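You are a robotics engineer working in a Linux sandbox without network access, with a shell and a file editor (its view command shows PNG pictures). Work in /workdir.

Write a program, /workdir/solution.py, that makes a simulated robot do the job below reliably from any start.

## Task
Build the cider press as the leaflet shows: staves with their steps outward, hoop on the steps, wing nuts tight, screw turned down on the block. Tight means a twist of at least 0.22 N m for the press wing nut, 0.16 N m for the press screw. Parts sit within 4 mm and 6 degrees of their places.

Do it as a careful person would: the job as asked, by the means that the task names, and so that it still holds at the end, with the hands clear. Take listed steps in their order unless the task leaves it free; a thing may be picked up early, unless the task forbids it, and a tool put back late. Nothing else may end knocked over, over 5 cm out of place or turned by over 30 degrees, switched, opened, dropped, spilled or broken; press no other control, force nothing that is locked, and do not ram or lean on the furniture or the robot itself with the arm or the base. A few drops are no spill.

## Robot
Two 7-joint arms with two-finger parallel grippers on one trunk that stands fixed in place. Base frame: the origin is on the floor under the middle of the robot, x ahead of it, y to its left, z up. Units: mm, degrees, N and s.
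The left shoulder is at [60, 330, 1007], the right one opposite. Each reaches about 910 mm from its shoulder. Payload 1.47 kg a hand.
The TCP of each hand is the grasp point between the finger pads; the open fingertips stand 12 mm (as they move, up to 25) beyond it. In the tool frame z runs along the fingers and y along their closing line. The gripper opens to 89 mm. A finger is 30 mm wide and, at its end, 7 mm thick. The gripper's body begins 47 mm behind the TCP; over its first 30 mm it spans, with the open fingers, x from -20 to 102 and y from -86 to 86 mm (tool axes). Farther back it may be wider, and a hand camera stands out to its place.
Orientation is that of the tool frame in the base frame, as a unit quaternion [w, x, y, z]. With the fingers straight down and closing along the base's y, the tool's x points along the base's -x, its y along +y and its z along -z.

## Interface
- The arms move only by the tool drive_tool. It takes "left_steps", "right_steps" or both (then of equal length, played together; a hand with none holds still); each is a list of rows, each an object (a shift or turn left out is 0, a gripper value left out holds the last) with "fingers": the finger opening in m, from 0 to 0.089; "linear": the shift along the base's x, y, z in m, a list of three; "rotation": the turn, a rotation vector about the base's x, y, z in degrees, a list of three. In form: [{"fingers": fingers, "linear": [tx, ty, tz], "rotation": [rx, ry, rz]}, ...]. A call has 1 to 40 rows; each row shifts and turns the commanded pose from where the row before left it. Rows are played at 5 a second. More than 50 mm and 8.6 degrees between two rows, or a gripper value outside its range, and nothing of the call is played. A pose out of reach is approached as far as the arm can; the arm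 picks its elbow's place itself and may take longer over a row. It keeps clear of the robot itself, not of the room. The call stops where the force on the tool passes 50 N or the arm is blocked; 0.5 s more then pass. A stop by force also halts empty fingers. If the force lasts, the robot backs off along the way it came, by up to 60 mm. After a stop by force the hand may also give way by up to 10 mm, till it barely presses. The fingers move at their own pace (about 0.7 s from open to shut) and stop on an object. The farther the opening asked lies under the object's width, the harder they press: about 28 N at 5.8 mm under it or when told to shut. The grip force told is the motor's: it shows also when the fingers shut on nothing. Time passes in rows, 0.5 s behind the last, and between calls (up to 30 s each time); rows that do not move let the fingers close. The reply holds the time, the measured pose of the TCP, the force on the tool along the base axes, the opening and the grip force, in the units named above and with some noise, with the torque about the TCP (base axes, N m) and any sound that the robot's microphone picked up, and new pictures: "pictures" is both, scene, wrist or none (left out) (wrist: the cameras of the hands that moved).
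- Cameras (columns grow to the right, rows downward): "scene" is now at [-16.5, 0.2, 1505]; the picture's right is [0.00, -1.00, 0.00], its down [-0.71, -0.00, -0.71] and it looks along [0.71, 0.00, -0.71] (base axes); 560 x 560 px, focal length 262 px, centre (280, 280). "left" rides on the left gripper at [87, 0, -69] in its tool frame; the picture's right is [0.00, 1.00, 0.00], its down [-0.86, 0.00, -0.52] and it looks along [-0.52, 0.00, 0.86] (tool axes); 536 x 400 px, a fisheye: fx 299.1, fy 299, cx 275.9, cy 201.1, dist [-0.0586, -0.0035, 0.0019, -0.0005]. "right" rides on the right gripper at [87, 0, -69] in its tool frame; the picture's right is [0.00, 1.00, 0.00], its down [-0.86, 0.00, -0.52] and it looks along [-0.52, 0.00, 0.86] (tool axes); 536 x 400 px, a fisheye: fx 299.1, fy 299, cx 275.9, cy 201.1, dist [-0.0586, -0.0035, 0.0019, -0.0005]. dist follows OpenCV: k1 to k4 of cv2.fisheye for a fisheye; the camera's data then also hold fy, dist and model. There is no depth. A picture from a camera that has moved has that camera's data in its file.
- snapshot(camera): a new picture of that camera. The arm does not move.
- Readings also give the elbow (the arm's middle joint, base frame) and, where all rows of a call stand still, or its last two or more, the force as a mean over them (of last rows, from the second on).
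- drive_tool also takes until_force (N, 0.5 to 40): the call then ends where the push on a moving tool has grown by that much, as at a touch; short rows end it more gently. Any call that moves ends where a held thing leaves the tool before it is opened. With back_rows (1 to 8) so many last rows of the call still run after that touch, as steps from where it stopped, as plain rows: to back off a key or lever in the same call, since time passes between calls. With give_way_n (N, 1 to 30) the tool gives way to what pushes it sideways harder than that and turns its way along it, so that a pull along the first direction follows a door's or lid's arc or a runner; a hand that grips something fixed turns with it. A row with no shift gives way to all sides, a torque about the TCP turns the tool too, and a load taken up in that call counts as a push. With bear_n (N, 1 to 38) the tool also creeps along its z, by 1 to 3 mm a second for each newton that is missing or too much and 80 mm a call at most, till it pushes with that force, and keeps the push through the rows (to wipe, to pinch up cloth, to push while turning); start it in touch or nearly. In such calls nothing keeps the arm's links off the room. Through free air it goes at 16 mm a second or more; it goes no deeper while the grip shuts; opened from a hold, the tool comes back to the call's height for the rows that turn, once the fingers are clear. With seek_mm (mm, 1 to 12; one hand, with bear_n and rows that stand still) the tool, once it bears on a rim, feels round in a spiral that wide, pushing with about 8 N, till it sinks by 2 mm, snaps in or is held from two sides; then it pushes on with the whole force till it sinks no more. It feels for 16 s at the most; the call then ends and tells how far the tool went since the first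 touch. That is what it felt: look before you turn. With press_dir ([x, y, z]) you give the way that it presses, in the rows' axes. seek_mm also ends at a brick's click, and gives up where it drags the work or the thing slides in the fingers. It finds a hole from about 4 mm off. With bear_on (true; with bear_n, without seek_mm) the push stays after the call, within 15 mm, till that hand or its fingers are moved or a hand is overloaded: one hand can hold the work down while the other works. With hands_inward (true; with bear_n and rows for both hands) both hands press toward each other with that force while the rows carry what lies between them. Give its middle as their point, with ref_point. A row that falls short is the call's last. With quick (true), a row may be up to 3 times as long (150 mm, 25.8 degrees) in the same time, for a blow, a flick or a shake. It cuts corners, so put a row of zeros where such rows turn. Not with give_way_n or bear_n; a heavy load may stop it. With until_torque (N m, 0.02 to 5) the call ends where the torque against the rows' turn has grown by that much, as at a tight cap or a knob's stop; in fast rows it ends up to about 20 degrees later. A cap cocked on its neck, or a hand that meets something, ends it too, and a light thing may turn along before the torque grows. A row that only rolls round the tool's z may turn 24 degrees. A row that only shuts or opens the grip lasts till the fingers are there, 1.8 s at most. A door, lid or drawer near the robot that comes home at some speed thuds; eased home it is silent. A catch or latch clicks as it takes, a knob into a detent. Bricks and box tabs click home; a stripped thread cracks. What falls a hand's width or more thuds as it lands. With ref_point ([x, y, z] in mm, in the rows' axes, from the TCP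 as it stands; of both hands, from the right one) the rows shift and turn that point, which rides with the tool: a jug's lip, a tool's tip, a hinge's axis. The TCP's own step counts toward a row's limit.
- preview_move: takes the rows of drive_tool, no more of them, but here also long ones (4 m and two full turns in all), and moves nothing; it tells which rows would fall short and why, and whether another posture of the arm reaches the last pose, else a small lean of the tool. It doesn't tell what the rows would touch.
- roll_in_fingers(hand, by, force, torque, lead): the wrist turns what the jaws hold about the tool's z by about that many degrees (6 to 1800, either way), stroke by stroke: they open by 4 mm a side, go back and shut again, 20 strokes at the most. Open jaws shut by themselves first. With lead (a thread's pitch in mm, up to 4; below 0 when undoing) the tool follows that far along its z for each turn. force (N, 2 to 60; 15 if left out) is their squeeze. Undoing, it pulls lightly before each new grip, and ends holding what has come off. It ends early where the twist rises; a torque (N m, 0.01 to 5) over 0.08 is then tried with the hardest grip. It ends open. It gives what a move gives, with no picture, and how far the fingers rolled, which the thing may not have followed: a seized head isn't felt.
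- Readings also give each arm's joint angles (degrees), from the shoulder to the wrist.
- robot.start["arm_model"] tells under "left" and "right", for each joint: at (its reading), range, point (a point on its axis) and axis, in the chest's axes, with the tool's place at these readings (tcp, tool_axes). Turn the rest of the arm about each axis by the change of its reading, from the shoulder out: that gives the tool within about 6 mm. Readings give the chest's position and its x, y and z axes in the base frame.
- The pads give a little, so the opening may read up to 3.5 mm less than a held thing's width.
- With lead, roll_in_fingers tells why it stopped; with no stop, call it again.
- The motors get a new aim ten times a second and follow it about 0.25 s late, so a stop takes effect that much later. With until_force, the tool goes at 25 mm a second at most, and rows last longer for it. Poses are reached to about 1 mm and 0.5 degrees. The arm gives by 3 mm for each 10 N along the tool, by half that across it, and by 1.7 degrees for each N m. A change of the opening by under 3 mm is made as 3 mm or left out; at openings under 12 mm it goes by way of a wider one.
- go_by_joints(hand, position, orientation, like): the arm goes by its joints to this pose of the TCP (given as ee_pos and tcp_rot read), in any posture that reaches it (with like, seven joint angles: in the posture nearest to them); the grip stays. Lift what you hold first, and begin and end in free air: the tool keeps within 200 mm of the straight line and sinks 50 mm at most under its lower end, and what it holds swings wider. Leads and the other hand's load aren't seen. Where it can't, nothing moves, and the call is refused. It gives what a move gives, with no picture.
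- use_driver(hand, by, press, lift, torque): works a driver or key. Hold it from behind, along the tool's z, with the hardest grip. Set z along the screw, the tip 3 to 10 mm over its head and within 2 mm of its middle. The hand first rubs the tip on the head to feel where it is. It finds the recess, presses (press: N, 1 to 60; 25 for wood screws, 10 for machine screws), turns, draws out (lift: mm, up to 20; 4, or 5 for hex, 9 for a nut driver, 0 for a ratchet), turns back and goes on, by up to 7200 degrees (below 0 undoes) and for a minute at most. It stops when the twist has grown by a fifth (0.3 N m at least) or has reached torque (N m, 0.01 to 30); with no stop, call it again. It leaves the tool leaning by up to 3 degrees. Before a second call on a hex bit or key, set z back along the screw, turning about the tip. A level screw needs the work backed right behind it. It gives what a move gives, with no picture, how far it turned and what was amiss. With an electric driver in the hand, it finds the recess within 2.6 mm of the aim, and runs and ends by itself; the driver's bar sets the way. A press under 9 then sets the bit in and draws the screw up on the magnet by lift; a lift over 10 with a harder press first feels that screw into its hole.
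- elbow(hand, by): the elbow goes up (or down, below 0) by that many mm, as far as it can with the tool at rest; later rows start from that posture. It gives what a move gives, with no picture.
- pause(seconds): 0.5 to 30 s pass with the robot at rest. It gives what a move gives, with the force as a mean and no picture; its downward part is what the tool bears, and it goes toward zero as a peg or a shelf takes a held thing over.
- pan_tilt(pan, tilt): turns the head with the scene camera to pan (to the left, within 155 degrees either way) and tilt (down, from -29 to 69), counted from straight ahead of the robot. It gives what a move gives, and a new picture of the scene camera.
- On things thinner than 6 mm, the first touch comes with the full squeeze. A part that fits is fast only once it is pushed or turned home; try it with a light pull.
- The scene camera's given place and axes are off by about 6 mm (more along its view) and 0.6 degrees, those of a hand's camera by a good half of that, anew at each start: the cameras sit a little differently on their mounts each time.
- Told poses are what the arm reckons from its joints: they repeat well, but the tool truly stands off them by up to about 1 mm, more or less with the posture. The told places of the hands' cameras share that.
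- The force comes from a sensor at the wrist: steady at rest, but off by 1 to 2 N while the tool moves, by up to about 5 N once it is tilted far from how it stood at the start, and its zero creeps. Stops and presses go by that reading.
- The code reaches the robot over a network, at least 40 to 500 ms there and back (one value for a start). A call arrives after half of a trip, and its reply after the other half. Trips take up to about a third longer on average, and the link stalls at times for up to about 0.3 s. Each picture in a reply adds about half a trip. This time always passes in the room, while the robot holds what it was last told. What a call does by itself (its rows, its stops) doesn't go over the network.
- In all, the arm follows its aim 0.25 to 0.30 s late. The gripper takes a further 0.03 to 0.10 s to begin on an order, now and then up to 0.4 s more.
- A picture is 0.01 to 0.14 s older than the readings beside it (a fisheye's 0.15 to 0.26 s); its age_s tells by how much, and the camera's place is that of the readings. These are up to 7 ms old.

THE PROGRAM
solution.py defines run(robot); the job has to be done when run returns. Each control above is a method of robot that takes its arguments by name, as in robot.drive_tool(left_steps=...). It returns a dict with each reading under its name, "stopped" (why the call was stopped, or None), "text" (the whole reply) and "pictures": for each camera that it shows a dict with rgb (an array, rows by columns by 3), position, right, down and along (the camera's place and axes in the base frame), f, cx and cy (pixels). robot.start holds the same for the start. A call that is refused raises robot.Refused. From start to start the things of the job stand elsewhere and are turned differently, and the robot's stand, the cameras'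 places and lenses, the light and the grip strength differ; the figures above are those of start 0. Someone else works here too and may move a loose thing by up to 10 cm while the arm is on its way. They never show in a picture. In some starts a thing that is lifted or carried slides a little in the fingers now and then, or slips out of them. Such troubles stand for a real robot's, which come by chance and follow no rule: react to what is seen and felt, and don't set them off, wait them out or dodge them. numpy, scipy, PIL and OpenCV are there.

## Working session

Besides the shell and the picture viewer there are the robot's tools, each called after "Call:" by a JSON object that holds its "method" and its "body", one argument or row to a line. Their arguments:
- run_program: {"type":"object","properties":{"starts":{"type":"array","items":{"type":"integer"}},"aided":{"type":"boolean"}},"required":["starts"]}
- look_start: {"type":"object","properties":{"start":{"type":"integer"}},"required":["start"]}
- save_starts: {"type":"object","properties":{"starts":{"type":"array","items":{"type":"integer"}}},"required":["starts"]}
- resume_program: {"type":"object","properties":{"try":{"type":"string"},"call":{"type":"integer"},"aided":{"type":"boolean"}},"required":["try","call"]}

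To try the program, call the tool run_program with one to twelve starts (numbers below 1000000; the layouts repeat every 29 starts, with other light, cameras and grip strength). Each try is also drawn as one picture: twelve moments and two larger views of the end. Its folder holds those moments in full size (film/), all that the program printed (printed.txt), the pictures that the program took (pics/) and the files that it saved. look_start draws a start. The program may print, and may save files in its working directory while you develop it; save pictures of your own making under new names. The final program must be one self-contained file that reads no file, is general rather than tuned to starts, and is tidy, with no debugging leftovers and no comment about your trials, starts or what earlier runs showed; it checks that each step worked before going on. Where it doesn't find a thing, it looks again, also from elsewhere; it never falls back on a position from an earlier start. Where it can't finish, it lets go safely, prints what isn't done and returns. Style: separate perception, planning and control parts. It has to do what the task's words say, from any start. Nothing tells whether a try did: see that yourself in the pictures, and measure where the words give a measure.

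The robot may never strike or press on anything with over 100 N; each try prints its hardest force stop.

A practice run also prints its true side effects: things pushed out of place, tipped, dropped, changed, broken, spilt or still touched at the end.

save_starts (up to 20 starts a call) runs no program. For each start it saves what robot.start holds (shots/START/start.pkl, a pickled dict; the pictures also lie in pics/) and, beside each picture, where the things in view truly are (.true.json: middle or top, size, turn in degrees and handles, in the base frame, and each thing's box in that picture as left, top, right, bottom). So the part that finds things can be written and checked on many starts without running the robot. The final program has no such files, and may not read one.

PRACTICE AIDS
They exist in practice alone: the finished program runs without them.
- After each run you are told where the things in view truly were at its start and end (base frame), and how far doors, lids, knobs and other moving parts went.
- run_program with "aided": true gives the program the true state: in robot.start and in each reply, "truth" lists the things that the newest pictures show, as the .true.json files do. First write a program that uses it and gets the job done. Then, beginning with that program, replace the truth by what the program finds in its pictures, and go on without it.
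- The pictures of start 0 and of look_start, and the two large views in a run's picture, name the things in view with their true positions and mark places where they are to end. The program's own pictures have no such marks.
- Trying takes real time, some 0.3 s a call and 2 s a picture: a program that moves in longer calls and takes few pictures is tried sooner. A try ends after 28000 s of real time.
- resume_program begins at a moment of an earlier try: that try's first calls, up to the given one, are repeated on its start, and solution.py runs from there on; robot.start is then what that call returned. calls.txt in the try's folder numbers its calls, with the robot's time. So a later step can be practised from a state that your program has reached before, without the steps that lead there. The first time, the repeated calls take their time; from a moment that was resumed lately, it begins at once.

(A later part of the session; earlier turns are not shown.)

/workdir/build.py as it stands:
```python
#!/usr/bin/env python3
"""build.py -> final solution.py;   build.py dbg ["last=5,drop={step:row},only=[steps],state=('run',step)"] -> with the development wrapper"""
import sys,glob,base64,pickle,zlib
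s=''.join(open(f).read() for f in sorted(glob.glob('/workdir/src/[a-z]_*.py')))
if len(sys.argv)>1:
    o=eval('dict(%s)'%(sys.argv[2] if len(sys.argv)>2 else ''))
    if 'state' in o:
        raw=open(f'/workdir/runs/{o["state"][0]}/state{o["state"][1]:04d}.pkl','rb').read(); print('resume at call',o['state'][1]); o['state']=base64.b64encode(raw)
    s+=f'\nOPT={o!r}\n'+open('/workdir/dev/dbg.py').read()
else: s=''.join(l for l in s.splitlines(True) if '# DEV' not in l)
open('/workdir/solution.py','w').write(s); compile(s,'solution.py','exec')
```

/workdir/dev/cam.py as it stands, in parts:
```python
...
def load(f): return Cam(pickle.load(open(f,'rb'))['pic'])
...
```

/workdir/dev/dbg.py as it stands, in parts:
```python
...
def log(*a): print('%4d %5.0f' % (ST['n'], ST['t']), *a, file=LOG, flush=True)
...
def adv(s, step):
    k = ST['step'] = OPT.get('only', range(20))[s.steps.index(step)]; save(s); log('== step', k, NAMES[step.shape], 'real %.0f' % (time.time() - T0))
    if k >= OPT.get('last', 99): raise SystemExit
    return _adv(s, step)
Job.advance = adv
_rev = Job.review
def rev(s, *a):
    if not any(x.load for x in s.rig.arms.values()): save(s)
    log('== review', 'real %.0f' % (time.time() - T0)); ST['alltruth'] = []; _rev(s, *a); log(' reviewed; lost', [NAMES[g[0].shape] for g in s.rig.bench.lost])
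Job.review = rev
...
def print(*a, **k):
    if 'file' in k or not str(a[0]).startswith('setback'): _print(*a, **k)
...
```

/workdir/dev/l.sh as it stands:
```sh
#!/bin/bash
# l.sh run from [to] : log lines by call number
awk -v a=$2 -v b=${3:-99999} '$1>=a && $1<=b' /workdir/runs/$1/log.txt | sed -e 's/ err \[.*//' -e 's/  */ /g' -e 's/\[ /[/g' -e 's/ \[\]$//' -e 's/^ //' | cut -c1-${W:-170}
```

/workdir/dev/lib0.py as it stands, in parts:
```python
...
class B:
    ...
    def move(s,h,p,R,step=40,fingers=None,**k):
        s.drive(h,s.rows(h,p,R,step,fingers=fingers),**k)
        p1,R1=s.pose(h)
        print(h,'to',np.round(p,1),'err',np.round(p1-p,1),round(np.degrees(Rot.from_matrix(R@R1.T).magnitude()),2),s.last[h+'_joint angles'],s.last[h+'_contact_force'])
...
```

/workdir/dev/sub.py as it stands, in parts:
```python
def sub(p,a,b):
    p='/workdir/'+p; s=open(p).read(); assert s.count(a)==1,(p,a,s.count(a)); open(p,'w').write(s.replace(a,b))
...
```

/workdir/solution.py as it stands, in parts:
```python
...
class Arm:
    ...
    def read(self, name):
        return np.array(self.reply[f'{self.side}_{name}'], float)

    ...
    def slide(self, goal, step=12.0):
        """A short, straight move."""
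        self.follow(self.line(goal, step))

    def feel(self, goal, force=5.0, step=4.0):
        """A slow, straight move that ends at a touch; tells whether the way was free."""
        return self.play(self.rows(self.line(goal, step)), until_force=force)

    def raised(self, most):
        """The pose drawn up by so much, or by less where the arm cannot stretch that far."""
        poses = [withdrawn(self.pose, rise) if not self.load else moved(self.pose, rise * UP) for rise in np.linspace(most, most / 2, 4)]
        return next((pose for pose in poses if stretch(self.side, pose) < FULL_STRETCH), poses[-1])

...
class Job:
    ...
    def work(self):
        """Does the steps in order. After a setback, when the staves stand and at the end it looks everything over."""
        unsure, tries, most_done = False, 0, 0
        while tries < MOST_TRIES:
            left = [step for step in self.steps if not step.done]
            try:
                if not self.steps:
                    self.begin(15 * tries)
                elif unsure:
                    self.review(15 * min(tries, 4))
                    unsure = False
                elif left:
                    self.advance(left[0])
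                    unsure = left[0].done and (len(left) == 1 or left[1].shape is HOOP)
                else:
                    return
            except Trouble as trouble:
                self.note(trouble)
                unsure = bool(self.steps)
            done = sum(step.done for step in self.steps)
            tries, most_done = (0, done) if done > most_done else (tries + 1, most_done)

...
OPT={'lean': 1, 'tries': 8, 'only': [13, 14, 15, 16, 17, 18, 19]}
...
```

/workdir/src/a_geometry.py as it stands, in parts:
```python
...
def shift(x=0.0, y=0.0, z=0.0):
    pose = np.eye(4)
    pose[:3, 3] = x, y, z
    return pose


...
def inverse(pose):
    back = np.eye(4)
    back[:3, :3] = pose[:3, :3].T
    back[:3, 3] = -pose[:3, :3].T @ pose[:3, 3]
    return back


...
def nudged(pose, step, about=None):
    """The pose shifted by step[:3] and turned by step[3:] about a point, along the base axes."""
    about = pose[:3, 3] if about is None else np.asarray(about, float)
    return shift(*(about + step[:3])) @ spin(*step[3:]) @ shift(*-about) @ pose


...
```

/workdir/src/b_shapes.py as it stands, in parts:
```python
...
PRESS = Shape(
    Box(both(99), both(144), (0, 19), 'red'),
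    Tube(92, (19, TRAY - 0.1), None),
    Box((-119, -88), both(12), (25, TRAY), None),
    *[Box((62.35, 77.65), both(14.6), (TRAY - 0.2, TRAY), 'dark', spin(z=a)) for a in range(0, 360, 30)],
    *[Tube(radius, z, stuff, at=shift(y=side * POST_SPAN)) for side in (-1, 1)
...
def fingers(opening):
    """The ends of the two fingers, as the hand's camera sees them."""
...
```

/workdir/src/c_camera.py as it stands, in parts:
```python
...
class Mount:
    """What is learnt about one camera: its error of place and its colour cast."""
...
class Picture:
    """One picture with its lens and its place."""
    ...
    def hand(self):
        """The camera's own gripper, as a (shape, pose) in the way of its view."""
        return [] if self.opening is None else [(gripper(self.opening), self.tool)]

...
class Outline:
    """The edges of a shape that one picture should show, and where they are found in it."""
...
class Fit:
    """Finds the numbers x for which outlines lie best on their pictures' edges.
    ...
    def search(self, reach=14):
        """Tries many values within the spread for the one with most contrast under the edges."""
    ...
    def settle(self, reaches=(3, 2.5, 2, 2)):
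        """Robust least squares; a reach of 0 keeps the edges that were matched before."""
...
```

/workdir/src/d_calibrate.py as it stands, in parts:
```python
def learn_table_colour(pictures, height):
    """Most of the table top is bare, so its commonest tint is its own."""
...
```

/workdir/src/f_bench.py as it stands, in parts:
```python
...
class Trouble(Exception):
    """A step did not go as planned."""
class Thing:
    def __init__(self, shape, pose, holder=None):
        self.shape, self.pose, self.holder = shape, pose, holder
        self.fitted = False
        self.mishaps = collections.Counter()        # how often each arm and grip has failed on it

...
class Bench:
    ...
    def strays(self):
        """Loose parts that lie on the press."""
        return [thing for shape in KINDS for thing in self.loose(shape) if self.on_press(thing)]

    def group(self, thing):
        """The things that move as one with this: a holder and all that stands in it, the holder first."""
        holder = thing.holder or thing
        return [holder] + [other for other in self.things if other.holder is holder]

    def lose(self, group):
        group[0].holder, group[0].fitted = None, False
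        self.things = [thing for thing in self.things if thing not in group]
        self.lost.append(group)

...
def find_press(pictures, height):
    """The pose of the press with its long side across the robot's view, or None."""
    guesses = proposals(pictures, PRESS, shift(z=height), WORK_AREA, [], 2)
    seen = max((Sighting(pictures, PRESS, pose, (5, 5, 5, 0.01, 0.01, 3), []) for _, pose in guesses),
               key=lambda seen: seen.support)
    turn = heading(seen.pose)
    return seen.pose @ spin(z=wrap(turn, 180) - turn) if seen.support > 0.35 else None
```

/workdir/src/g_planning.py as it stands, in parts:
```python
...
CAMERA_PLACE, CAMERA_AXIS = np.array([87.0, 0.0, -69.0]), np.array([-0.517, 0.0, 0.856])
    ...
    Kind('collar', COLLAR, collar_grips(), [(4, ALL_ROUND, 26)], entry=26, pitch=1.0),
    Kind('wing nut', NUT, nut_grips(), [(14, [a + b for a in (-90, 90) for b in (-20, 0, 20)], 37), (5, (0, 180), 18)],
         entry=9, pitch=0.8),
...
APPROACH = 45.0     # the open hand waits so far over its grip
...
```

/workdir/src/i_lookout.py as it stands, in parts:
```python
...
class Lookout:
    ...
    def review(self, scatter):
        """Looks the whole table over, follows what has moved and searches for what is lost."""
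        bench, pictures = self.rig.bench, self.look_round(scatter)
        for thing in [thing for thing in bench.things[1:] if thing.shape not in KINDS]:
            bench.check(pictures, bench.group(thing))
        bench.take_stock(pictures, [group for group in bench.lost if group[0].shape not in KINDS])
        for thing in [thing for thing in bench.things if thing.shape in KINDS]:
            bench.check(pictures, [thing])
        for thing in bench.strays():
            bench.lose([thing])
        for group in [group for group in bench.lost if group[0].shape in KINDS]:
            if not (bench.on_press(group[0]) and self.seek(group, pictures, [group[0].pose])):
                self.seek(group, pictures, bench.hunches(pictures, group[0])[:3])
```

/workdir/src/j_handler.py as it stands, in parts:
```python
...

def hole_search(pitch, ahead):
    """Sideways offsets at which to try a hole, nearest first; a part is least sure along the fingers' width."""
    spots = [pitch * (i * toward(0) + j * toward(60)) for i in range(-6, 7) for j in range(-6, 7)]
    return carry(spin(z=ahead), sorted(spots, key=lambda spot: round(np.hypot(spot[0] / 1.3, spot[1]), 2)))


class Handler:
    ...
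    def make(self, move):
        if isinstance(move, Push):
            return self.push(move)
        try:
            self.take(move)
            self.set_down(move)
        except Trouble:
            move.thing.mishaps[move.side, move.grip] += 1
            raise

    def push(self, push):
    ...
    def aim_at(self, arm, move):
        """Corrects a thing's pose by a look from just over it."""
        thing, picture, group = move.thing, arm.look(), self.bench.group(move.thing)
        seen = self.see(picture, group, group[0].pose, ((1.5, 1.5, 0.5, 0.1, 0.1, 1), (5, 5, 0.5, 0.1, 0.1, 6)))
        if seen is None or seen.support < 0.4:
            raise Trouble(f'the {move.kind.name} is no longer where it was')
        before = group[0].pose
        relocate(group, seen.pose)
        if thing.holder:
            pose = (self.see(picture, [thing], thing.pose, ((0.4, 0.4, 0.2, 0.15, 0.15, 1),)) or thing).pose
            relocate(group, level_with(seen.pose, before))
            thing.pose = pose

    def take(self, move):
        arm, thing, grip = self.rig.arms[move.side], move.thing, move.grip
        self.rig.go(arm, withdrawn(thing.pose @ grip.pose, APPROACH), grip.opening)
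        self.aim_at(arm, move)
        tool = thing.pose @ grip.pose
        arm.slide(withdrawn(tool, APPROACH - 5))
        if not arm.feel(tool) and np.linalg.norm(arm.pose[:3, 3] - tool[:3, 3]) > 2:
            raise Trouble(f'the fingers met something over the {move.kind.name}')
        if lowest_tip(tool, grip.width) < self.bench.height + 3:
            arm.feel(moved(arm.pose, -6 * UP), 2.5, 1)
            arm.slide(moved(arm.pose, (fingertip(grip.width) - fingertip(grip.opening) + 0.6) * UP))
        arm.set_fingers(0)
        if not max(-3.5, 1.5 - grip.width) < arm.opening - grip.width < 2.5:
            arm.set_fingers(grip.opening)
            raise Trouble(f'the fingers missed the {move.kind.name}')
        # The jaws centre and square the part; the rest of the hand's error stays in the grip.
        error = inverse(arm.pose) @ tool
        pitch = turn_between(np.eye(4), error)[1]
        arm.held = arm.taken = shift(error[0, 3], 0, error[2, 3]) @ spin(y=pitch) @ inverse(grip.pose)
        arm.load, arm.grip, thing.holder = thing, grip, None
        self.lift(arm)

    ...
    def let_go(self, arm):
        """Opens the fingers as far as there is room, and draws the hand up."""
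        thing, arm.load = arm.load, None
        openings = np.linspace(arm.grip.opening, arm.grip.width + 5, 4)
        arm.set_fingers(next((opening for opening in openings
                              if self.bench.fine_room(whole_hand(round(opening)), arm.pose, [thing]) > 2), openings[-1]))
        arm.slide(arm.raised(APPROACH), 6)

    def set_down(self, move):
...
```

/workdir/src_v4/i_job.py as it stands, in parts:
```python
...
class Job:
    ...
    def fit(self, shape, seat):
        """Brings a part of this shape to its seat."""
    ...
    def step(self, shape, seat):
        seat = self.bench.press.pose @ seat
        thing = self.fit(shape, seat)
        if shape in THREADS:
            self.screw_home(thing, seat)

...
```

```bash
cd /workdir
cat > /tmp/p.py <<'E'
exec(open('dev/sub.py').read())
sub('src/g_planning.py', "[(14, [a + b for a in (-90, 90) for b in (-20, 0, 20)], 37), (5, (0, 180), 18)]", "[(14, (-90, 90), 37, 1), (5, (0, 180), 18)]")
sub('src/j_handler.py', "        arm.slide(arm.raised(APPROACH), 6)\n", "        arm.feel(arm.raised(APPROACH), 20, 5)\n")
sub('src/j_handler.py', """            raise Trouble(f'the {move.kind.name} is no longer where it was')""", """            raise Missed(f'the {move.kind.name} is no longer where it was')""")
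sub('src/j_handler.py', """            raise Trouble(f'the fingers met something over the {move.kind.name}')""", """            raise Missed(f'the fingers met something over the {move.kind.name}')""")
sub('src/j_handler.py', """            raise Trouble(f'the fingers missed the {move.kind.name}')""", """            raise Missed(f'the fingers missed the {move.kind.name}')""")
sub('src/j_handler.py', """        except Trouble:
            move.thing.mishaps[move.side, move.grip] += 1
            raise
""", """        except Trouble as trouble:
            move.thing.mishaps[move.side, move.grip] += 1
            move.thing.doubtful = isinstance(trouble, Missed) and (not move.thing.holder or len(move.thing.mishaps) > 1)
            raise
""")
sub('src/j_handler.py', """def hole_search(""", """class Missed(Trouble):
    \"\"\"A thing did not lie as it was thought to.\"\"\"


def hole_search(""")
sub('src/f_bench.py', "        self.fitted = False\n        self.mishaps", "        self.fitted = self.doubtful = False\n        self.mishaps")
sub('src/f_bench.py', "        group[0].holder, group[0].fitted = None, False\n", "        group[0].holder, group[0].fitted, group[0].doubtful = None, False, False\n")
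sub('src/i_lookout.py', """        for thing in bench.strays():
            bench.lose([thing])
""", """        for thing in [thing for thing in bench.things if thing.doubtful or thing in bench.strays()]:
            bench.lose([thing])
""")
sub('dev/dbg.py', "    if k >= OPT.get('last', 99): raise SystemExit\n", """    if k >= OPT.get('last', 99): raise SystemExit
    cnt = ST.setdefault('cnt', collections.Counter()); cnt[k] += 1
    if step.thing and OPT.get('nofork'): step.tight = True; return
    if cnt[k] > OPT.get('skip', 99):
        ST.setdefault('notes', []).append('SKIP%d' % k); log('== SKIP'); step.thing = Thing(step.shape, step.place); step.thing.fitted = step.tight = True; return
""")
sub('dev/dbg.py', """_rev = Job.review
def rev(s, *a):
""", """_rev = Job.review
def rev(s, *a):
    if OPT.get('nofork') and all(x.done for x in s.steps): return
""")
E
python3 /tmp/p.py && ./build.py dbg "lean=1,nofork=1,skip=6,only=[14,15,16,17,18,19],drop={15:2,17:2,18:3,19:3}" && wc -l solution.py
```

```text
2554 solution.py
```

Call:
{"method": "run_program", "body": {
  "starts": [1,7,8,9,10,11],
  "aided": true
}}

```text
start 1: the program ran to its end; ended at 1396 s after 742 calls; force stops 0; side effects: cider screw on the floor; picture: runs/024_start1/film.png
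truly, at the start (base frame, mm): oak stave middle [551.0, 302.0, 806.0], turned -92.0 degrees; oak stave middle [597.0, 301.0, 806.0], turned -92.0 degrees; oak stave middle [643.0, 299.0, 806.0], turned -92.0 degrees; oak stave middle [549.0, 250.0, 806.0], turned -92.0 degrees; oak stave middle [595.0, 249.0, 806.0], turned -92.0 degrees; oak stave middle [641.0, 247.0, 806.0], turned -92.0 degrees; oak stave middle [599.0, -189.0, 806.0], turned -113.0 degrees; oak stave middle [642.0, -208.0, 806.0], turned -113.0 degrees; oak stave middle [684.0, -226.0, 806.0], turned -113.0 degrees; oak stave middle [579.0, -237.0, 806.0], turned -113.0 degrees; oak stave middle [621.0, -255.0, 806.0], turned -113.0 degrees; oak stave middle [663.0, -274.0, 806.0], turned -113.0 degrees; basket hoop middle [793.0, 288.0, 751.0], turned -92.0 degrees; pressing block middle [803.0, -237.0, 805.0], turned -86.0 degrees; crossbeam middle [558.0, 33.0, 753.0], turned -101.0 degrees; brass collar middle [582.0, 400.0, 744.0], turned -59.0 degrees
truly, at the end (base frame, mm): oak stave middle [551.0, 302.0, 806.0], turned -92.0 degrees; oak stave middle [597.0, 301.0, 806.0], turned -92.0 degrees; oak stave middle [643.0, 299.0, 806.0], turned -92.0 degrees; oak stave middle [549.0, 250.0, 806.0], turned -92.0 degrees; oak stave middle [595.0, 249.0, 806.0], turned -92.0 degrees; oak stave middle [641.0, 247.0, 806.0], turned -92.0 degrees; oak stave middle [599.0, -189.0, 806.0], turned -113.0 degrees; oak stave middle [642.0, -208.0, 806.0], turned -113.0 degrees; oak stave middle [684.0, -226.0, 806.0], turned -113.0 degrees; oak stave middle [579.0, -237.0, 806.0], turned -113.0 degrees; oak stave middle [621.0, -255.0, 806.0], turned -113.0 degrees; oak stave middle [663.0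, -274.0, 806.0], turned -113.0 degrees; basket hoop middle [793.0, 288.0, 751.0], turned -92.0 degrees; pressing block middle [803.0, -234.0, 805.0], turned -85.0 degrees; crossbeam middle [745.0, 10.0, 943.0], turned 90.0 degrees; brass collar middle [745.0, 132.0, 960.0], turned -35.0 degrees
the press is built
['15:injected drop', '17:injected drop', '18:injected drop', '19:injected drop', '19:crew can be brought to its pla', '19:screw is no longer where it wa', '19:screw does not sit in its plac', '19:crew can be brought to its pla', 'SKIP19']

start 7: the program ran to its end; ended at 2268 s after 1008 calls; force stops 0; side effects: none; picture: runs/024_start7/film.png
truly, at the start (base frame, mm): oak stave middle [577.0, 296.0, 806.0], turned -90.0 degrees; oak stave middle [623.0, 296.0, 806.0], turned -90.0 degrees; oak stave middle [669.0, 296.0, 806.0], turned -90.0 degrees; oak stave middle [577.0, 244.0, 806.0], turned -90.0 degrees; oak stave middle [623.0, 244.0, 806.0], turned -90.0 degrees; oak stave middle [669.0, 244.0, 806.0], turned -90.0 degrees; oak stave middle [560.0, -172.0, 806.0], turned -96.0 degrees; oak stave middle [606.0, -176.0, 806.0], turned -96.0 degrees; oak stave middle [652.0, -181.0, 806.0], turned -96.0 degrees; oak stave middle [555.0, -223.0, 806.0], turned -96.0 degrees; oak stave middle [601.0, -228.0, 806.0], turned -96.0 degrees; oak stave middle [646.0, -233.0, 806.0], turned -96.0 degrees; basket hoop middle [799.0, 317.0, 751.0], turned -93.0 degrees; pressing block middle [811.0, -242.0, 805.0], turned -59.0 degrees; crossbeam middle [557.0, 39.0, 753.0], turned -88.0 degrees; brass collar middle [568.0, 357.0, 744.0], turned -102.0 degrees
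truly, at the end (base frame, mm): oak stave middle [577.0, 296.0, 806.0], turned -90.0 degrees; oak stave middle [623.0, 296.0, 806.0], turned -90.0 degrees; oak stave middle [669.0, 296.0, 806.0], turned -90.0 degrees; oak stave middle [577.0, 244.0, 806.0], turned -90.0 degrees; oak stave middle [623.0, 244.0, 806.0], turned -90.0 degrees; oak stave middle [669.0, 244.0, 806.0], turned -90.0 degrees; oak stave middle [560.0, -172.0, 806.0], turned -96.0 degrees; oak stave middle [606.0, -176.0, 806.0], turned -96.0 degrees; oak stave middle [652.0, -181.0, 806.0], turned -96.0 degrees; oak stave middle [555.0, -223.0, 806.0], turned -96.0 degrees; oak stave middle [601.0, -228.0, 806.0], turned -96.0 degrees; oak stave middle [646.0, -233.0, 806.0], turned -96.0 degrees; basket hoop middle [799.0, 317.0, 751.0], turned -93.0 degrees; pressing block middle [811.0, -242.0, 805.0], turned -59.0 degrees; crossbeam middle [745.0, 10.0, 943.0], turned -90.0 degrees; brass collar middle [746.0, 131.0, 960.0], turned -24.0 degrees
the press is built
['15:fingers missed the collar', '15:injected drop', '17:injected drop', '18:injected drop', '19:injected drop', '19:screw slipped out of the finge', '19:crew can be brought to its pla', '19:screw is no longer where it wa', '19:screw had to be pushed out int', '19:screw is no longer where it wa', 'SKIP19']

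start 8: the program ran to its end; ended at 1745 s after 812 calls; force stops 0; side effects: none; picture: runs/024_start8/film.png
truly, at the start (base frame, mm): oak stave middle [535.0, 281.0, 806.0], turned -88.0 degrees; oak stave middle [581.0, 282.0, 806.0], turned -88.0 degrees; oak stave middle [627.0, 284.0, 806.0], turned -88.0 degrees; oak stave middle [537.0, 229.0, 806.0], turned -88.0 degrees; oak stave middle [583.0, 230.0, 806.0], turned -88.0 degrees; oak stave middle [629.0, 232.0, 806.0], turned -88.0 degrees; oak stave middle [545.0, -207.0, 806.0], turned -80.0 degrees; oak stave middle [591.0, -199.0, 806.0], turned -80.0 degrees; oak stave middle [636.0, -191.0, 806.0], turned -80.0 degrees; oak stave middle [554.0, -259.0, 806.0], turned -80.0 degrees; oak stave middle [600.0, -250.0, 806.0], turned -80.0 degrees; oak stave middle [645.0, -242.0, 806.0], turned -80.0 degrees; basket hoop middle [922.0, 297.0, 751.0], turned -87.0 degrees; pressing block middle [788.0, -242.0, 805.0], turned -88.0 degrees; crossbeam middle [603.0, 2.0, 753.0], turned -87.0 degrees; brass collar middle [585.0, 408.0, 744.0], turned -66.0 degrees
truly, at the end (base frame, mm): oak stave middle [535.0, 281.0, 806.0], turned -88.0 degrees; oak stave middle [581.0, 282.0, 806.0], turned -88.0 degrees; oak stave middle [627.0, 284.0, 806.0], turned -88.0 degrees; oak stave middle [537.0, 229.0, 806.0], turned -88.0 degrees; oak stave middle [583.0, 230.0, 806.0], turned -88.0 degrees; oak stave middle [629.0, 232.0, 806.0], turned -88.0 degrees; oak stave middle [545.0, -207.0, 806.0], turned -80.0 degrees; oak stave middle [591.0, -199.0, 806.0], turned -80.0 degrees; oak stave middle [636.0, -191.0, 806.0], turned -80.0 degrees; oak stave middle [554.0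, -259.0, 806.0], turned -80.0 degrees; oak stave middle [600.0, -250.0, 806.0], turned -80.0 degrees; oak stave middle [645.0, -242.0, 806.0], turned -80.0 degrees; basket hoop middle [922.0, 297.0, 751.0], turned -87.0 degrees; pressing block middle [788.0, -241.0, 805.0], turned -87.0 degrees; crossbeam middle [745.0, 9.0, 943.0], turned -90.0 degrees; brass collar middle [745.0, 131.0, 960.0], turned 51.0 degrees
the press is built
['15:injected drop', '17:injected drop', '18:injected drop', '18:wing nut had to be pushed out ', '19:injected drop', '19:crew can be brought to its pla', '19:crew can be brought to its pla', '19:crew can be brought to its pla', '19:crew can be brought to its pla', '19:crew can be brought to its pla', 'SKIP19']

start 9: the program ran to its end; ended at 1686 s after 826 calls; force stops 0; side effects: none; picture: runs/024_start9/film.png
truly, at the start (base frame, mm): oak stave middle [553.0, 284.0, 806.0], turned -100.0 degrees; oak stave middle [598.0, 276.0, 806.0], turned -100.0 degrees; oak stave middle [643.0, 268.0, 806.0], turned -100.0 degrees; oak stave middle [543.0, 233.0, 806.0], turned -100.0 degrees; oak stave middle [589.0, 225.0, 806.0], turned -100.0 degrees; oak stave middle [634.0, 217.0, 806.0], turned -100.0 degrees; oak stave middle [583.0, -229.0, 806.0], turned -76.0 degrees; oak stave middle [628.0, -218.0, 806.0], turned -76.0 degrees; oak stave middle [672.0, -206.0, 806.0], turned -76.0 degrees; oak stave middle [596.0, -280.0, 806.0], turned -76.0 degrees; oak stave middle [641.0, -268.0, 806.0], turned -76.0 degrees; oak stave middle [685.0, -257.0, 806.0], turned -76.0 degrees; basket hoop middle [819.0, 344.0, 751.0], turned -66.0 degrees; pressing block middle [796.0, -250.0, 805.0], turned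 -93.0 degrees; crossbeam middle [549.0, -14.0, 753.0], turned -83.0 degrees; brass collar middle [594.0, 346.0, 744.0], turned -91.0 degrees
truly, at the end (base frame, mm): oak stave middle [553.0, 284.0, 806.0], turned -100.0 degrees; oak stave middle [598.0, 276.0, 806.0], turned -100.0 degrees; oak stave middle [643.0, 268.0, 806.0], turned -100.0 degrees; oak stave middle [543.0, 233.0, 806.0], turned -100.0 degrees; oak stave middle [589.0, 225.0, 806.0], turned -100.0 degrees; oak stave middle [634.0, 217.0, 806.0], turned -100.0 degrees; oak stave middle [583.0, -229.0, 806.0], turned -76.0 degrees; oak stave middle [627.0, -218.0, 806.0], turned -76.0 degrees; oak stave middle [672.0, -207.0, 806.0], turned -76.0 degrees; oak stave middle [595.0, -280.0, 806.0], turned -76.0 degrees; oak stave middle [640.0, -268.0, 806.0], turned -76.0 degrees; oak stave middle [684.0, -257.0, 806.0], turned -76.0 degrees; basket hoop middle [819.0, 344.0, 751.0], turned -66.0 degrees; pressing block middle [796.0, -250.0, 805.0], turned -93.0 degrees; crossbeam middle [744.0, 10.0, 943.0], turned -90.0 degrees; brass collar middle [746.0, 131.0, 960.0], turned 38.0 degrees
the press is built
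['15:injected drop', '15:fingers missed the collar', '17:injected drop', '18:injected drop', '19:screw slipped out of the finge', '19:injected drop', '19:screw is not where it was set ', '19:crew can be brought to its pla', '19:crew can be brought to its pla', '19:crew can be brought to its pla', 'SKIP19']

start 10: the program ran to its end; ended at 2911 s after 1415 calls; force stops 0; side effects: none; picture: runs/024_start10/film.png
truly, at the start (base frame, mm): oak stave middle [533.0, 302.0, 806.0], turned -92.0 degrees; oak stave middle [579.0, 300.0, 806.0], turned -92.0 degrees; oak stave middle [625.0, 299.0, 806.0], turned -92.0 degrees; oak stave middle [532.0, 250.0, 806.0], turned -92.0 degrees; oak stave middle [577.0, 248.0, 806.0], turned -92.0 degrees; oak stave middle [623.0, 247.0, 806.0], turned -92.0 degrees; oak stave middle [566.0, -223.0, 806.0], turned -83.0 degrees; oak stave middle [612.0, -217.0, 806.0], turned -83.0 degrees; oak stave middle [658.0, -212.0, 806.0], turned -83.0 degrees; oak stave middle [572.0, -274.0, 806.0], turned -83.0 degrees; oak stave middle [618.0, -269.0, 806.0], turned -83.0 degrees; oak stave middle [664.0, -264.0, 806.0], turned -83.0 degrees; basket hoop middle [758.0, 334.0, 751.0], turned -89.0 degrees; pressing block middle [780.0, -242.0, 805.0], turned -107.0 degrees; crossbeam middle [563.0, 16.0, 753.0], turned -99.0 degrees; brass collar middle [544.0, 394.0, 744.0], turned -121.0 degrees
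truly, at the end (base frame, mm): oak stave middle [533.0, 302.0, 806.0], turned -92.0 degrees; oak stave middle [579.0, 300.0, 806.0], turned -92.0 degrees; oak stave middle [625.0, 299.0, 806.0], turned -92.0 degrees; oak stave middle [531.0, 249.0, 806.0], turned -92.0 degrees; oak stave middle [578.0, 248.0, 806.0], turned -92.0 degrees; oak stave middle [623.0, 246.0, 806.0], turned -92.0 degrees; oak stave middle [566.0, -223.0, 806.0], turned -83.0 degrees; oak stave middle [612.0, -217.0, 806.0], turned -83.0 degrees; oak stave middle [658.0, -212.0, 806.0], turned -83.0 degrees; oak stave middle [572.0, -274.0, 806.0], turned -83.0 degrees; oak stave middle [618.0, -269.0, 806.0], turned -83.0 degrees; oak stave middle [664.0, -264.0, 806.0], turned -83.0 degrees; basket hoop middle [758.0, 334.0, 751.0], turned -89.0 degrees; pressing block middle [780.0, -244.0, 805.0], turned -108.0 degrees; crossbeam middle [745.0, 9.0, 943.0], turned -90.0 degrees; brass collar middle [746.0, -112.0, 960.0], turned -77.0 degrees
the press is built
['14:left arm fell short', '15:injected drop', '15:fingers missed the collar', '15:fingers missed the collar', '15:fingers missed the collar', '17:injected drop', '17:wing nut slipped out of the fi', '17:wing nut slipped out of the fi', '18:wing nut is no longer where it', '18:wing nut is no longer where it', '18:injected drop', '18:wing nut had to be pushed out ']

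start 11: the program ran to its end; ended at 653 s after 322 calls; force stops 1, the hardest at 50 N; side effects: none; picture: runs/024_start11/film.png
truly, at the start (base frame, mm): oak stave middle [579.0, 274.0, 806.0], turned -94.0 degrees; oak stave middle [625.0, 271.0, 806.0], turned -94.0 degrees; oak stave middle [671.0, 268.0, 806.0], turned -94.0 degrees; oak stave middle [575.0, 222.0, 806.0], turned -94.0 degrees; oak stave middle [621.0, 219.0, 806.0], turned -94.0 degrees; oak stave middle [667.0, 216.0, 806.0], turned -94.0 degrees; oak stave middle [565.0, -190.0, 806.0], turned -96.0 degrees; oak stave middle [611.0, -195.0, 806.0], turned -96.0 degrees; oak stave middle [657.0, -200.0, 806.0], turned -96.0 degrees; oak stave middle [560.0, -242.0, 806.0], turned -96.0 degrees; oak stave middle [606.0, -247.0, 806.0], turned -96.0 degrees; oak stave middle [651.0, -252.0, 806.0], turned -96.0 degrees; basket hoop middle [790.0, 305.0, 751.0], turned -90.0 degrees; pressing block middle [818.0, -250.0, 805.0], turned -77.0 degrees; crossbeam middle [558.0, 21.0, 753.0], turned -79.0 degrees; brass collar middle [626.0, 436.0, 744.0], turned -105.0 degrees
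truly, at the end (base frame, mm): oak stave middle [579.0, 274.0, 806.0], turned -94.0 degrees; oak stave middle [625.0, 271.0, 806.0], turned -94.0 degrees; oak stave middle [671.0, 268.0, 806.0], turned -94.0 degrees; oak stave middle [575.0, 222.0, 806.0], turned -94.0 degrees; oak stave middle [621.0, 219.0, 806.0], turned -94.0 degrees; oak stave middle [667.0, 216.0, 806.0], turned -94.0 degrees; oak stave middle [565.0, -190.0, 806.0], turned -96.0 degrees; oak stave middle [611.0, -195.0, 806.0], turned -96.0 degrees; oak stave middle [657.0, -200.0, 806.0], turned -96.0 degrees; oak stave middle [560.0, -242.0, 806.0], turned -96.0 degrees; oak stave middle [606.0, -247.0, 806.0], turned -96.0 degrees; oak stave middle [651.0, -252.0, 806.0], turned -96.0 degrees; basket hoop middle [790.0, 305.0, 751.0], turned -90.0 degrees; pressing block middle [818.0, -250.0, 805.0], turned -77.0 degrees; crossbeam middle [558.0, 21.0, 753.0], turned -79.0 degrees; brass collar middle [626.0, 436.0, 744.0], turned -105.0 degrees
not done: everything
['None:cameras could not be calibrate', 'None:cameras could not be calibrate', 'None:cameras could not be calibrate', 'None:left arm fell short', 'None:cameras could not be calibrate', 'None:right arm fell short', 'None:cameras could not be calibrate', 'None:left arm fell short', 'None:left arm fell short', 'None:left arm fell short', 'None:cameras could not be calibrate', 'None:left arm fell short']
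```

```bash
cd /workdir && cat src/d_calibrate.py && sed -n 1,94p src/c_camera.py && W=200 dev/l.sh 024_start11 0 70 | head -40; grep -n "stopped" runs/024_start11/log.txt | cut -c1-250 | head
```

```text
def learn_table_colour(pictures, height):
    """Most of the table top is bare, so its commonest tint is its own."""
    spots = np.array([[x, y, height] for x in np.arange(*WORK_AREA[0], 8) for y in np.arange(*WORK_AREA[1], 8)])
    for mount in {id(p.mount): p.mount for p in pictures}.values():
        views = [(p, p.project(spots)) for p in pictures if p.mount is mount]
        tints = [sample(p.tints(), pixels[None])[0] for p, pixels in views]
        seen = [p.shows(pixels) & (sample(p.free(), pixels[None])[0] > 0.5) for p, pixels in views]
        weight = np.concatenate([(1 / np.maximum(sum(seen), 1))[shown] for shown in seen])
        tints = np.vstack([tint[shown] for tint, shown in zip(tints, seen)])
        near = np.linalg.norm(tints[::len(tints) // 200, None, :2] - tints[:, :2], axis=-1) < 0.06
        mount.table = np.median(tints[near[(near @ weight).argmax()]], axis=0)


def small_move(x):
    return shift(*x[:3]) @ spin(*x[3:6])


def calibrate(pictures, press):
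    """Finds the hand cameras' errors of place, and with them the true pose of the press.

    Each picture shows the press, which stands still, and the fingers, which ride with the camera.
    """
    mounts = list({id(p.mount): p.mount for p in pictures}.values())
    on_press, on_hand = [], []
    for picture in pictures:
        back = inverse(picture.pose)
        for group, shape, pose, blockers, spread, enough in (
                (on_press, PRESS, press, picture.hand(), [4, 4, 4, 0.4, 0.4, 0.4], 200),
                (on_hand, fingers(picture.opening), picture.tool, [], [3, 3, 3, 0.05, 0.05, 0.05], 60)):
            outline = Outline(picture, shape, pose, blockers)
            fit = Fit([outline], lambda x: [back @ nudged(pose, x)], spread).search(reach=28).settle()
            if fit.support > 0.6 and fit.count > enough:
                group.append(outline)
    if any(sum(o.picture.mount is mount for o in group) < 2 for mount in mounts for group in (on_press, on_hand)):
        return None

    def unpack(x):
        errors = {id(m): small_move(x[4 + 6 * k:]) for k, m in enumerate(mounts)}
        return nudged(press, np.r_[x[:3], 0, 0, x[3]]), errors, x[4 + 6 * len(mounts):].reshape(-1, 3)

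    def place(x):
        pose, errors, wobble = unpack(x)
        return ([inverse(moved(o.picture.told, w) @ errors[id(o.picture.mount)]) @ pose
                 for o, w in zip(on_press, wobble)]
                + [inverse(o.picture.mount.told @ errors[id(o.picture.mount)]) for o in on_hand])

    spread = [30, 30, 30, 10] + [5, 5, 5, 0.6, 0.6, 0.6] * len(mounts) + [0.15] * 3 * len(on_press)
    fit = Fit(on_press + on_hand, place, spread).settle((0, 0, 0, 0))
    pose, errors, _ = unpack(fit.x)
    for mount in mounts:
        mount.error = errors[id(mount)]
    return pose


# ======================================================================================
# Perception: pictures, and fitting a shape's edges to them
# ======================================================================================

GAMMA = 2.2
WORK_AREA = ((492, 1010), (-600, 600))      # the stretch of x and y that the arms can work in


class Mount:
    """What is learnt about one camera: its error of place and its colour cast."""

    def __init__(self):
        self.told = np.eye(4)       # the camera in the tool frame, as the robot tells it
        self.error = np.eye(4)      # the true camera in the frame of the told one
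        self.table = None           # the table's tints


class Picture:
    """One picture with its lens and its place."""

    def __init__(self, data, mount, opening=None):
        self.light = cv2.GaussianBlur((np.asarray(data['rgb'], np.float32) / 255) ** GAMMA, (0, 0), 0.6)
        self.lights = [self.light]
        self.mount, self.opening = mount, opening
        self.told = shift(*data['position'])
        axes = np.column_stack([data['right'], data['down'], data['along']])
        self.told[:3, :3] = Rotation.from_matrix(axes).as_matrix()
        self.focal = np.array([data['f'], data.get('fy', data['f'])])
        self.centre = np.array([data['cx'], data['cy']])
        self.fisheye = data.get('dist') if data.get('model') == 'fisheye' else None
        self.size = np.array(self.light.shape[1::-1])
        self._colours = None

    @property
    def pose(self):
        return self.told @ self.mount.error

    @property
    def tool(self):
        return self.told @ inverse(self.mount.told)

    def steadied(self, other):
        """The picture with only those edges that another has at the same pixels: what rides with the hand."""
        picture = copy.copy(self)
        picture.lights = [self.light, other.light]
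        return picture

    def lens(self, points):
        """Pixels of points that are given in the camera's frame."""
        if self.fisheye is None:
            return points[..., :2] / np.maximum(points[..., 2:], 1) * self.focal + self.centre
        off = np.hypot(points[..., 0], points[..., 1]) + 1e-9
        angle = np.minimum(np.arctan2(off, points[..., 2]), 1.5)
        bent = angle * np.polyval([*self.fisheye[::-1], 1], angle ** 2)
        return points[..., :2] * (bent / off)[..., None] * self.focal + self.centre

    def project(self, points):
        return self.lens(carry(inverse(self.pose), points))

    def rays(self, pixels):
        """Unit rays through pixels, in the camera's frame."""
        flat = (pixels - self.centre) / self.focal
        bent = np.linalg.norm(flat, axis=-1, keepdims=True) + 1e-9
        angle = np.arctan(bent) if self.fisheye is None else bent
        for _ in range(0 if self.fisheye is None else 6):
            angle = bent / np.polyval([*self.fisheye[::-1], 1], angle ** 2)
        return np.concatenate([flat / bent * np.sin(angle), np.cos(angle)], -1)

    def shows(self, pixels, border=4):
        inside = ((pixels > border) & (pixels < self.size - 1 - border)).all(-1)
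        return inside if self.fisheye is None else inside & (np.linalg.norm(pixels - self.size / 2, axis=-1) < 285)

    def hand(self):
        """The camera's own gripper, as a (shape, pose) in the way of its view."""
        return [] if self.opening is None else [(gripper(self.opening), self.tool)]

    def tints(self):
        """Per pixel: the log ratios of red and blue to green, and the log brightness."""
        logs = np.log(self.light + 0.004) / GAMMA
        return np.dstack([logs[..., 0] - logs[..., 1], logs[..., 2] - logs[..., 1], logs.mean(-1)])

    def free(self, blockers=()):
        """Per pixel: 1 where neither the hand nor one of the blockers covers the view."""
        pace = 4
        grid = np.stack(np.meshgrid(*[np.arange(0.0, n + pace, pace) for n in self.size]), -1)
        rays = self.rays(grid).reshape(-1, 3)
        free = self.shows(grid, -2 * pace).ravel()
        for shape, pose in [*self.hand(), *blockers]:
            back = inverse(pose) @ self.pose
            free[free] = np.isinf(shape.hit(back[:3, 3], rays[free] @ back[:3, :3].T)[0])
        free = cv2.erode(free.reshape(grid.shape[:2]).astype(np.float32), np.ones((3, 3)))
        return np.kron(free, np.ones((pace, pace), np.float32))[pace // 2:, pace // 2:][:self.size[1], :self.size[0]]
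18 33 see PRESS 6 d [-0.6 -0.3 -2.1 0. -0. 0. ] s0.57 a0.50 n4661 at [736.4 9.7 858.9] lean0
18 33 see PRESS 6 d [-0.3 10.8 -3.1 -0. -0. 0.2] s0.30 a0.45 n4666 at [736.7 -4.3 857.9] lean0
32 61 !! TROUBLE Trouble('the cameras could not be calibrated')
50 95 see PRESS 6 d [-0.7 -0.8 -0.9 -0. 0. 0. ] s0.59 a0.51 n4667 at [736.3 9.2 860.1] lean0
50 95 see PRESS 6 d [-5.1 9. -1.3 -0. 0. 3.8] s0.25 a0.38 n4673 at [732. -6.7 859.7] lean0
64 123 !! TROUBLE Trouble('the cameras could not be calibrated')
40: 322   653     > l [722.2  98.3 998.1] F [0.6, 0.9, 0.6] M [0.0, 0.09, -0.06] w 88.8 ['stops so far: 1, the hardest at 50 N', 'stopped in r): the force on the tool passed its limit at 50']
```

```bash
cd /workdir && ls runs/024_start11/pics | grep png | head -18 | tr '\n' ' '; python3 -c "
import cv2,numpy as np,glob
f=sorted(glob.glob('runs/024_start11/pics/*.png'))[3:15]
a=[cv2.resize(cv2.imread(n),None,fx=.7,fy=.7,interpolation=cv2.INTER_AREA) for n in f]
cv2.imwrite('v/a.png',np.vstack([np.hstack(a[k:k+3]) for k in range(0,12,3)]))"
```

```text
000_left.png 000_right.png 000_scene.png 007_left.png 010_left.png 012_left.png 016_right.png 019_right.png 021_right.png 026_left.png 028_left.png 031_left.png 035_right.png 037_right.png 040_right.png 049_left.png 051_left.png 054_left.png 
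```

View /workdir/v/a.png

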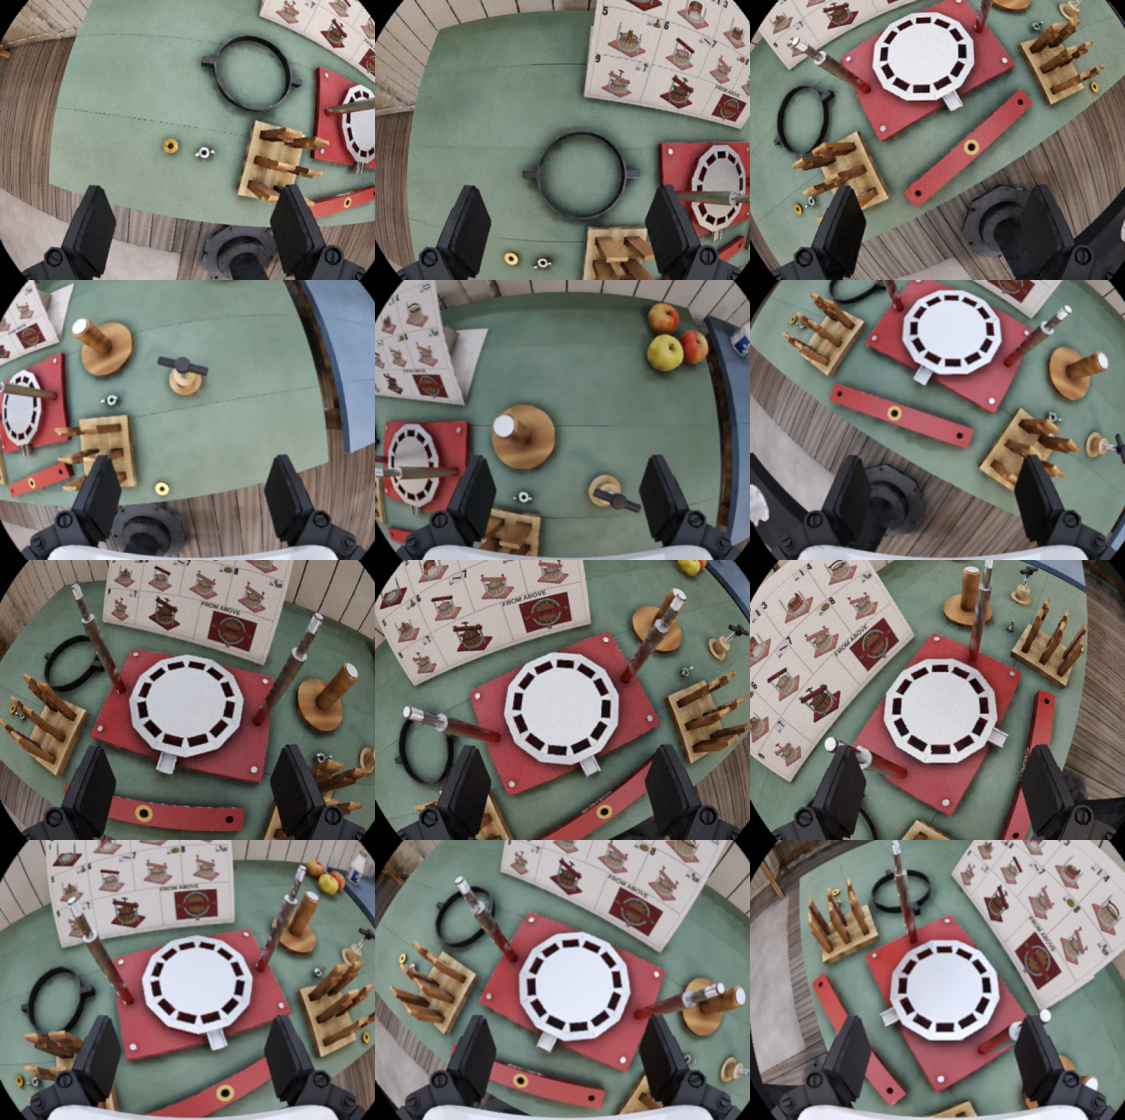

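```bash
cd /workdir && cat dev/rc.py | head -20; cat runs/024_start11/pics/007_left.json | cut -c1-600; cat build.py | head -30
```

```text
# offline recovery cases
exec(open('/workdir/dev/pv.py').read())
import zlib
N={v:k for k,v in list(globals().items()) if isinstance(v,Shape)}
def unpack(d):
    G = globals(); b = Bench(d['things'][0][1], [])
    for n, p, f, h in d['things'][1:]: t = Thing(G[n], p); t.fitted = f; b.things.append(t)
    for t, (n, p, f, h) in zip(b.things, d['things']): t.holder = h and b.things[h]
    for g in d['lost']:
        ts = [Thing(G[n], p) for n, p in g]; b.lost.append(ts)
        for t in ts[1:]: t.holder = ts[0]
    b.palettes = {k and G[k]: np.float64(v) / 100 for k, v in d['palettes'].items()}
    return b
def ld(f): return pickle.loads(zlib.decompress(open(f,'rb').read()))
def case(f):
    d=ld(f); pics=[]
    for p in d['pics']:
        m=Mount(); vars(m).update(p['mount']); q=Picture(p['data'],m,p['opening']); q.raw=np.asarray(p['data']['rgb']); pics.append(q)
    tr={}
    for ts in d['truth'] or []:
{"position": [640.8, 401.6, 1129.9], "right": [0.1657, -0.9861, 0.0042], "down": [-0.9861, -0.1656, 0.0046], "along": [-0.0039, -0.0049, -1.0], "f": 299.1, "cx": 275.9, "cy": 201.1, "fy": 299.0, "dist": [-0.0586, -0.0035, 0.0019, -0.0005], "model": "fisheye", "age_s": 0.245}
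#!/usr/bin/env python3
"""build.py -> final solution.py;   build.py dbg ["last=5,drop={step:row},only=[steps],state=('run',step)"] -> with the development wrapper"""
import sys,glob,base64,pickle,zlib
s=''.join(open(f).read() for f in sorted(glob.glob('/workdir/src/[a-z]_*.py')))
if len(sys.argv)>1:
    o=eval('dict(%s)'%(sys.argv[2] if len(sys.argv)>2 else ''))
    if 'state' in o:
        raw=open(f'/workdir/runs/{o["state"][0]}/state{o["state"][1]:04d}.pkl','rb').read(); print('resume at call',o['state'][1]); o['state']=base64.b64encode(raw)
    s+=f'\nOPT={o!r}\n'+open('/workdir/dev/dbg.py').read()
else: s=''.join(l for l in s.splitlines(True) if '# DEV' not in l)
open('/workdir/solution.py','w').write(s); compile(s,'solution.py','exec')
```

```bash
cd /workdir && cat dev/pv.py | head -30; cat > dev/t30.py <<'E'
# offline survey from a run's first 12 hand pictures
exec(open('/workdir/dev/pv.py').read())
import glob, json, sys
def survey_pics(run):
    fs=sorted(glob.glob(f'/workdir/runs/{run}/pics/*.png'))[3:15]; mounts={'left':Mount(),'right':Mount()}; pics=[]
    for m in mounts.values():
        m.told=shift(*CAMERA_PLACE); m.told[:3,:3]=Rotation.from_matrix(np.column_stack([[0,1,0],[-0.856,0,-0.517],CAMERA_AXIS])).as_matrix()
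    for f in fs:
        d=json.load(open(f[:-4]+'.json')); d['rgb']=cv2.imread(f)[:,:,::-1]; p=Picture(d,mounts['left' if 'left' in f else 'right'],88.9); p.raw=d['rgb']; pics.append(p)
    return pics
if __name__=='__main__':
  for run in sys.argv[1:]:
    pics=survey_pics(run); learn_table_colour(pics[:6],740); press=find_press(pics[:6],740); print(run,press[:3,3].round(1))
    rows=[[],[]]
    for picture in pics:
        back=inverse(picture.pose)
        for r,(shape,pose,blockers,spread) in zip(rows,((PRESS,press,picture.hand(),[4,4,4,.4,.4,.4]),(fingers(picture.opening),picture.tool,[],[3,3,3,.05,.05,.05]))):
            o=Outline(picture,shape,pose,blockers); fit=Fit([o],lambda x:[back@nudged(pose,x)],spread).search(reach=28).settle()
            r.append('%.2f/%d'%(fit.support,fit.count)+(' '+str(fit.x[:3].round(1)) if '-v' in os.environ.get('V','') and r is rows[1] else ''))
    for r in rows: print('   ',*r)
E
python3 dev/t30.py 024_start11 024_start1 024_start7 024_start8 024_start9 024_start10
```

```text
# dev helpers on top of the src modules
import glob,pickle,json,sys,time
for f in sorted(glob.glob('/workdir/src/[a-z]_*.py')): exec(compile(open(f).read(),f,'exec'))
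np.set_printoptions(suppress=True,precision=2,linewidth=170)
def toolpose(rd,h):
    q=rd[h+'_tcp_rot']; T=shift(*rd[h+'_ee_pos']); T[:3,:3]=Rotation.from_quat(list(q[1:])+[q[0]]).as_matrix(); return T
def loadpics(run,names):
    mounts={'left':Mount(),'right':Mount()}; out={}; acc={'left':[],'right':[]}
    for n in names:
        d=pickle.load(open(f'/workdir/runs/{run}/{n}.pkl','rb')); rd=d['read']
        h=min(('left','right'),key=lambda h:np.linalg.norm(np.array(rd[h+'_ee_pos'])-d['pic']['position']))
        p=Picture(d['pic'],mounts[h],rd[h+'_grip_width']); p.h=h; p.truth=d.get('truth'); p.raw=d['pic']['rgb']; out[n]=p; acc[h].append(inverse(toolpose(rd,h))@p.told)
    for h in acc:
        if acc[h]:
            m=shift(*np.median([a[:3,3] for a in acc[h]],0)); m[:3,:3]=Rotation.from_matrix([a[:3,:3] for a in acc[h]]).mean().as_matrix(); mounts[h].told=m
    return out,mounts
def draw(items,scale=4,pad=12,maxs=520):
    "items: list of (outline, local pose) of one picture"
    pic=items[0][0].picture; px=np.vstack([o.project(l)[0] for o,l in items if len(o.points)] or [np.array([[268.,200]])])
    lo=np.maximum(px.min(0)-pad,0).astype(int); hi=np.minimum(px.max(0)+pad,pic.size).astype(int); scale=min(scale,maxs/(hi-lo).max())
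    im=np.clip(pic.raw,0,255).astype(np.uint8)[lo[1]:hi[1],lo[0]:hi[0],::-1]; im=cv2.resize(im,None,fx=scale,fy=scale,interpolation=cv2.INTER_CUBIC)
    for o,l in items:
        if not len(o.points): continue
        good=(np.abs(o.misses(l))<.9)&(o.strength>.3)
        for p,g in zip(o.project(l)[0],good): cv2.circle(im,tuple(np.rint(((p-lo+.5)*scale-.5)*8).astype(int)),7,(255,255,0) if g else (255,0,255),-1,cv2.LINE_AA,3)
    return im
def sheet(ims,cols,out='/workdir/v/a.png'):
    rows=[]
    for i in range(0,len(ims),cols):
        r=ims[i:i+cols]; h=max(m.shape[0] for m in r); rows.append(np.hstack([np.pad(m,((0,h-m.shape[0]+2),(0,2),(0,0))) for m in r]))
024_start11 [746.4   9.7 737.9]Traceback (most recent call last):
  File "/workdir/dev/t30.py", line 19, in <module>
    r.append('%.2f/%d'%(fit.support,fit.count)+(' '+str(fit.x[:3].round(1)) if '-v' in os.environ.get('V','') and r is rows[1] else ''))
                                                                                       ^^
NameError: name 'os' is not defined. Did you mean: 'o'? Or did you forget to import 'os'?
```

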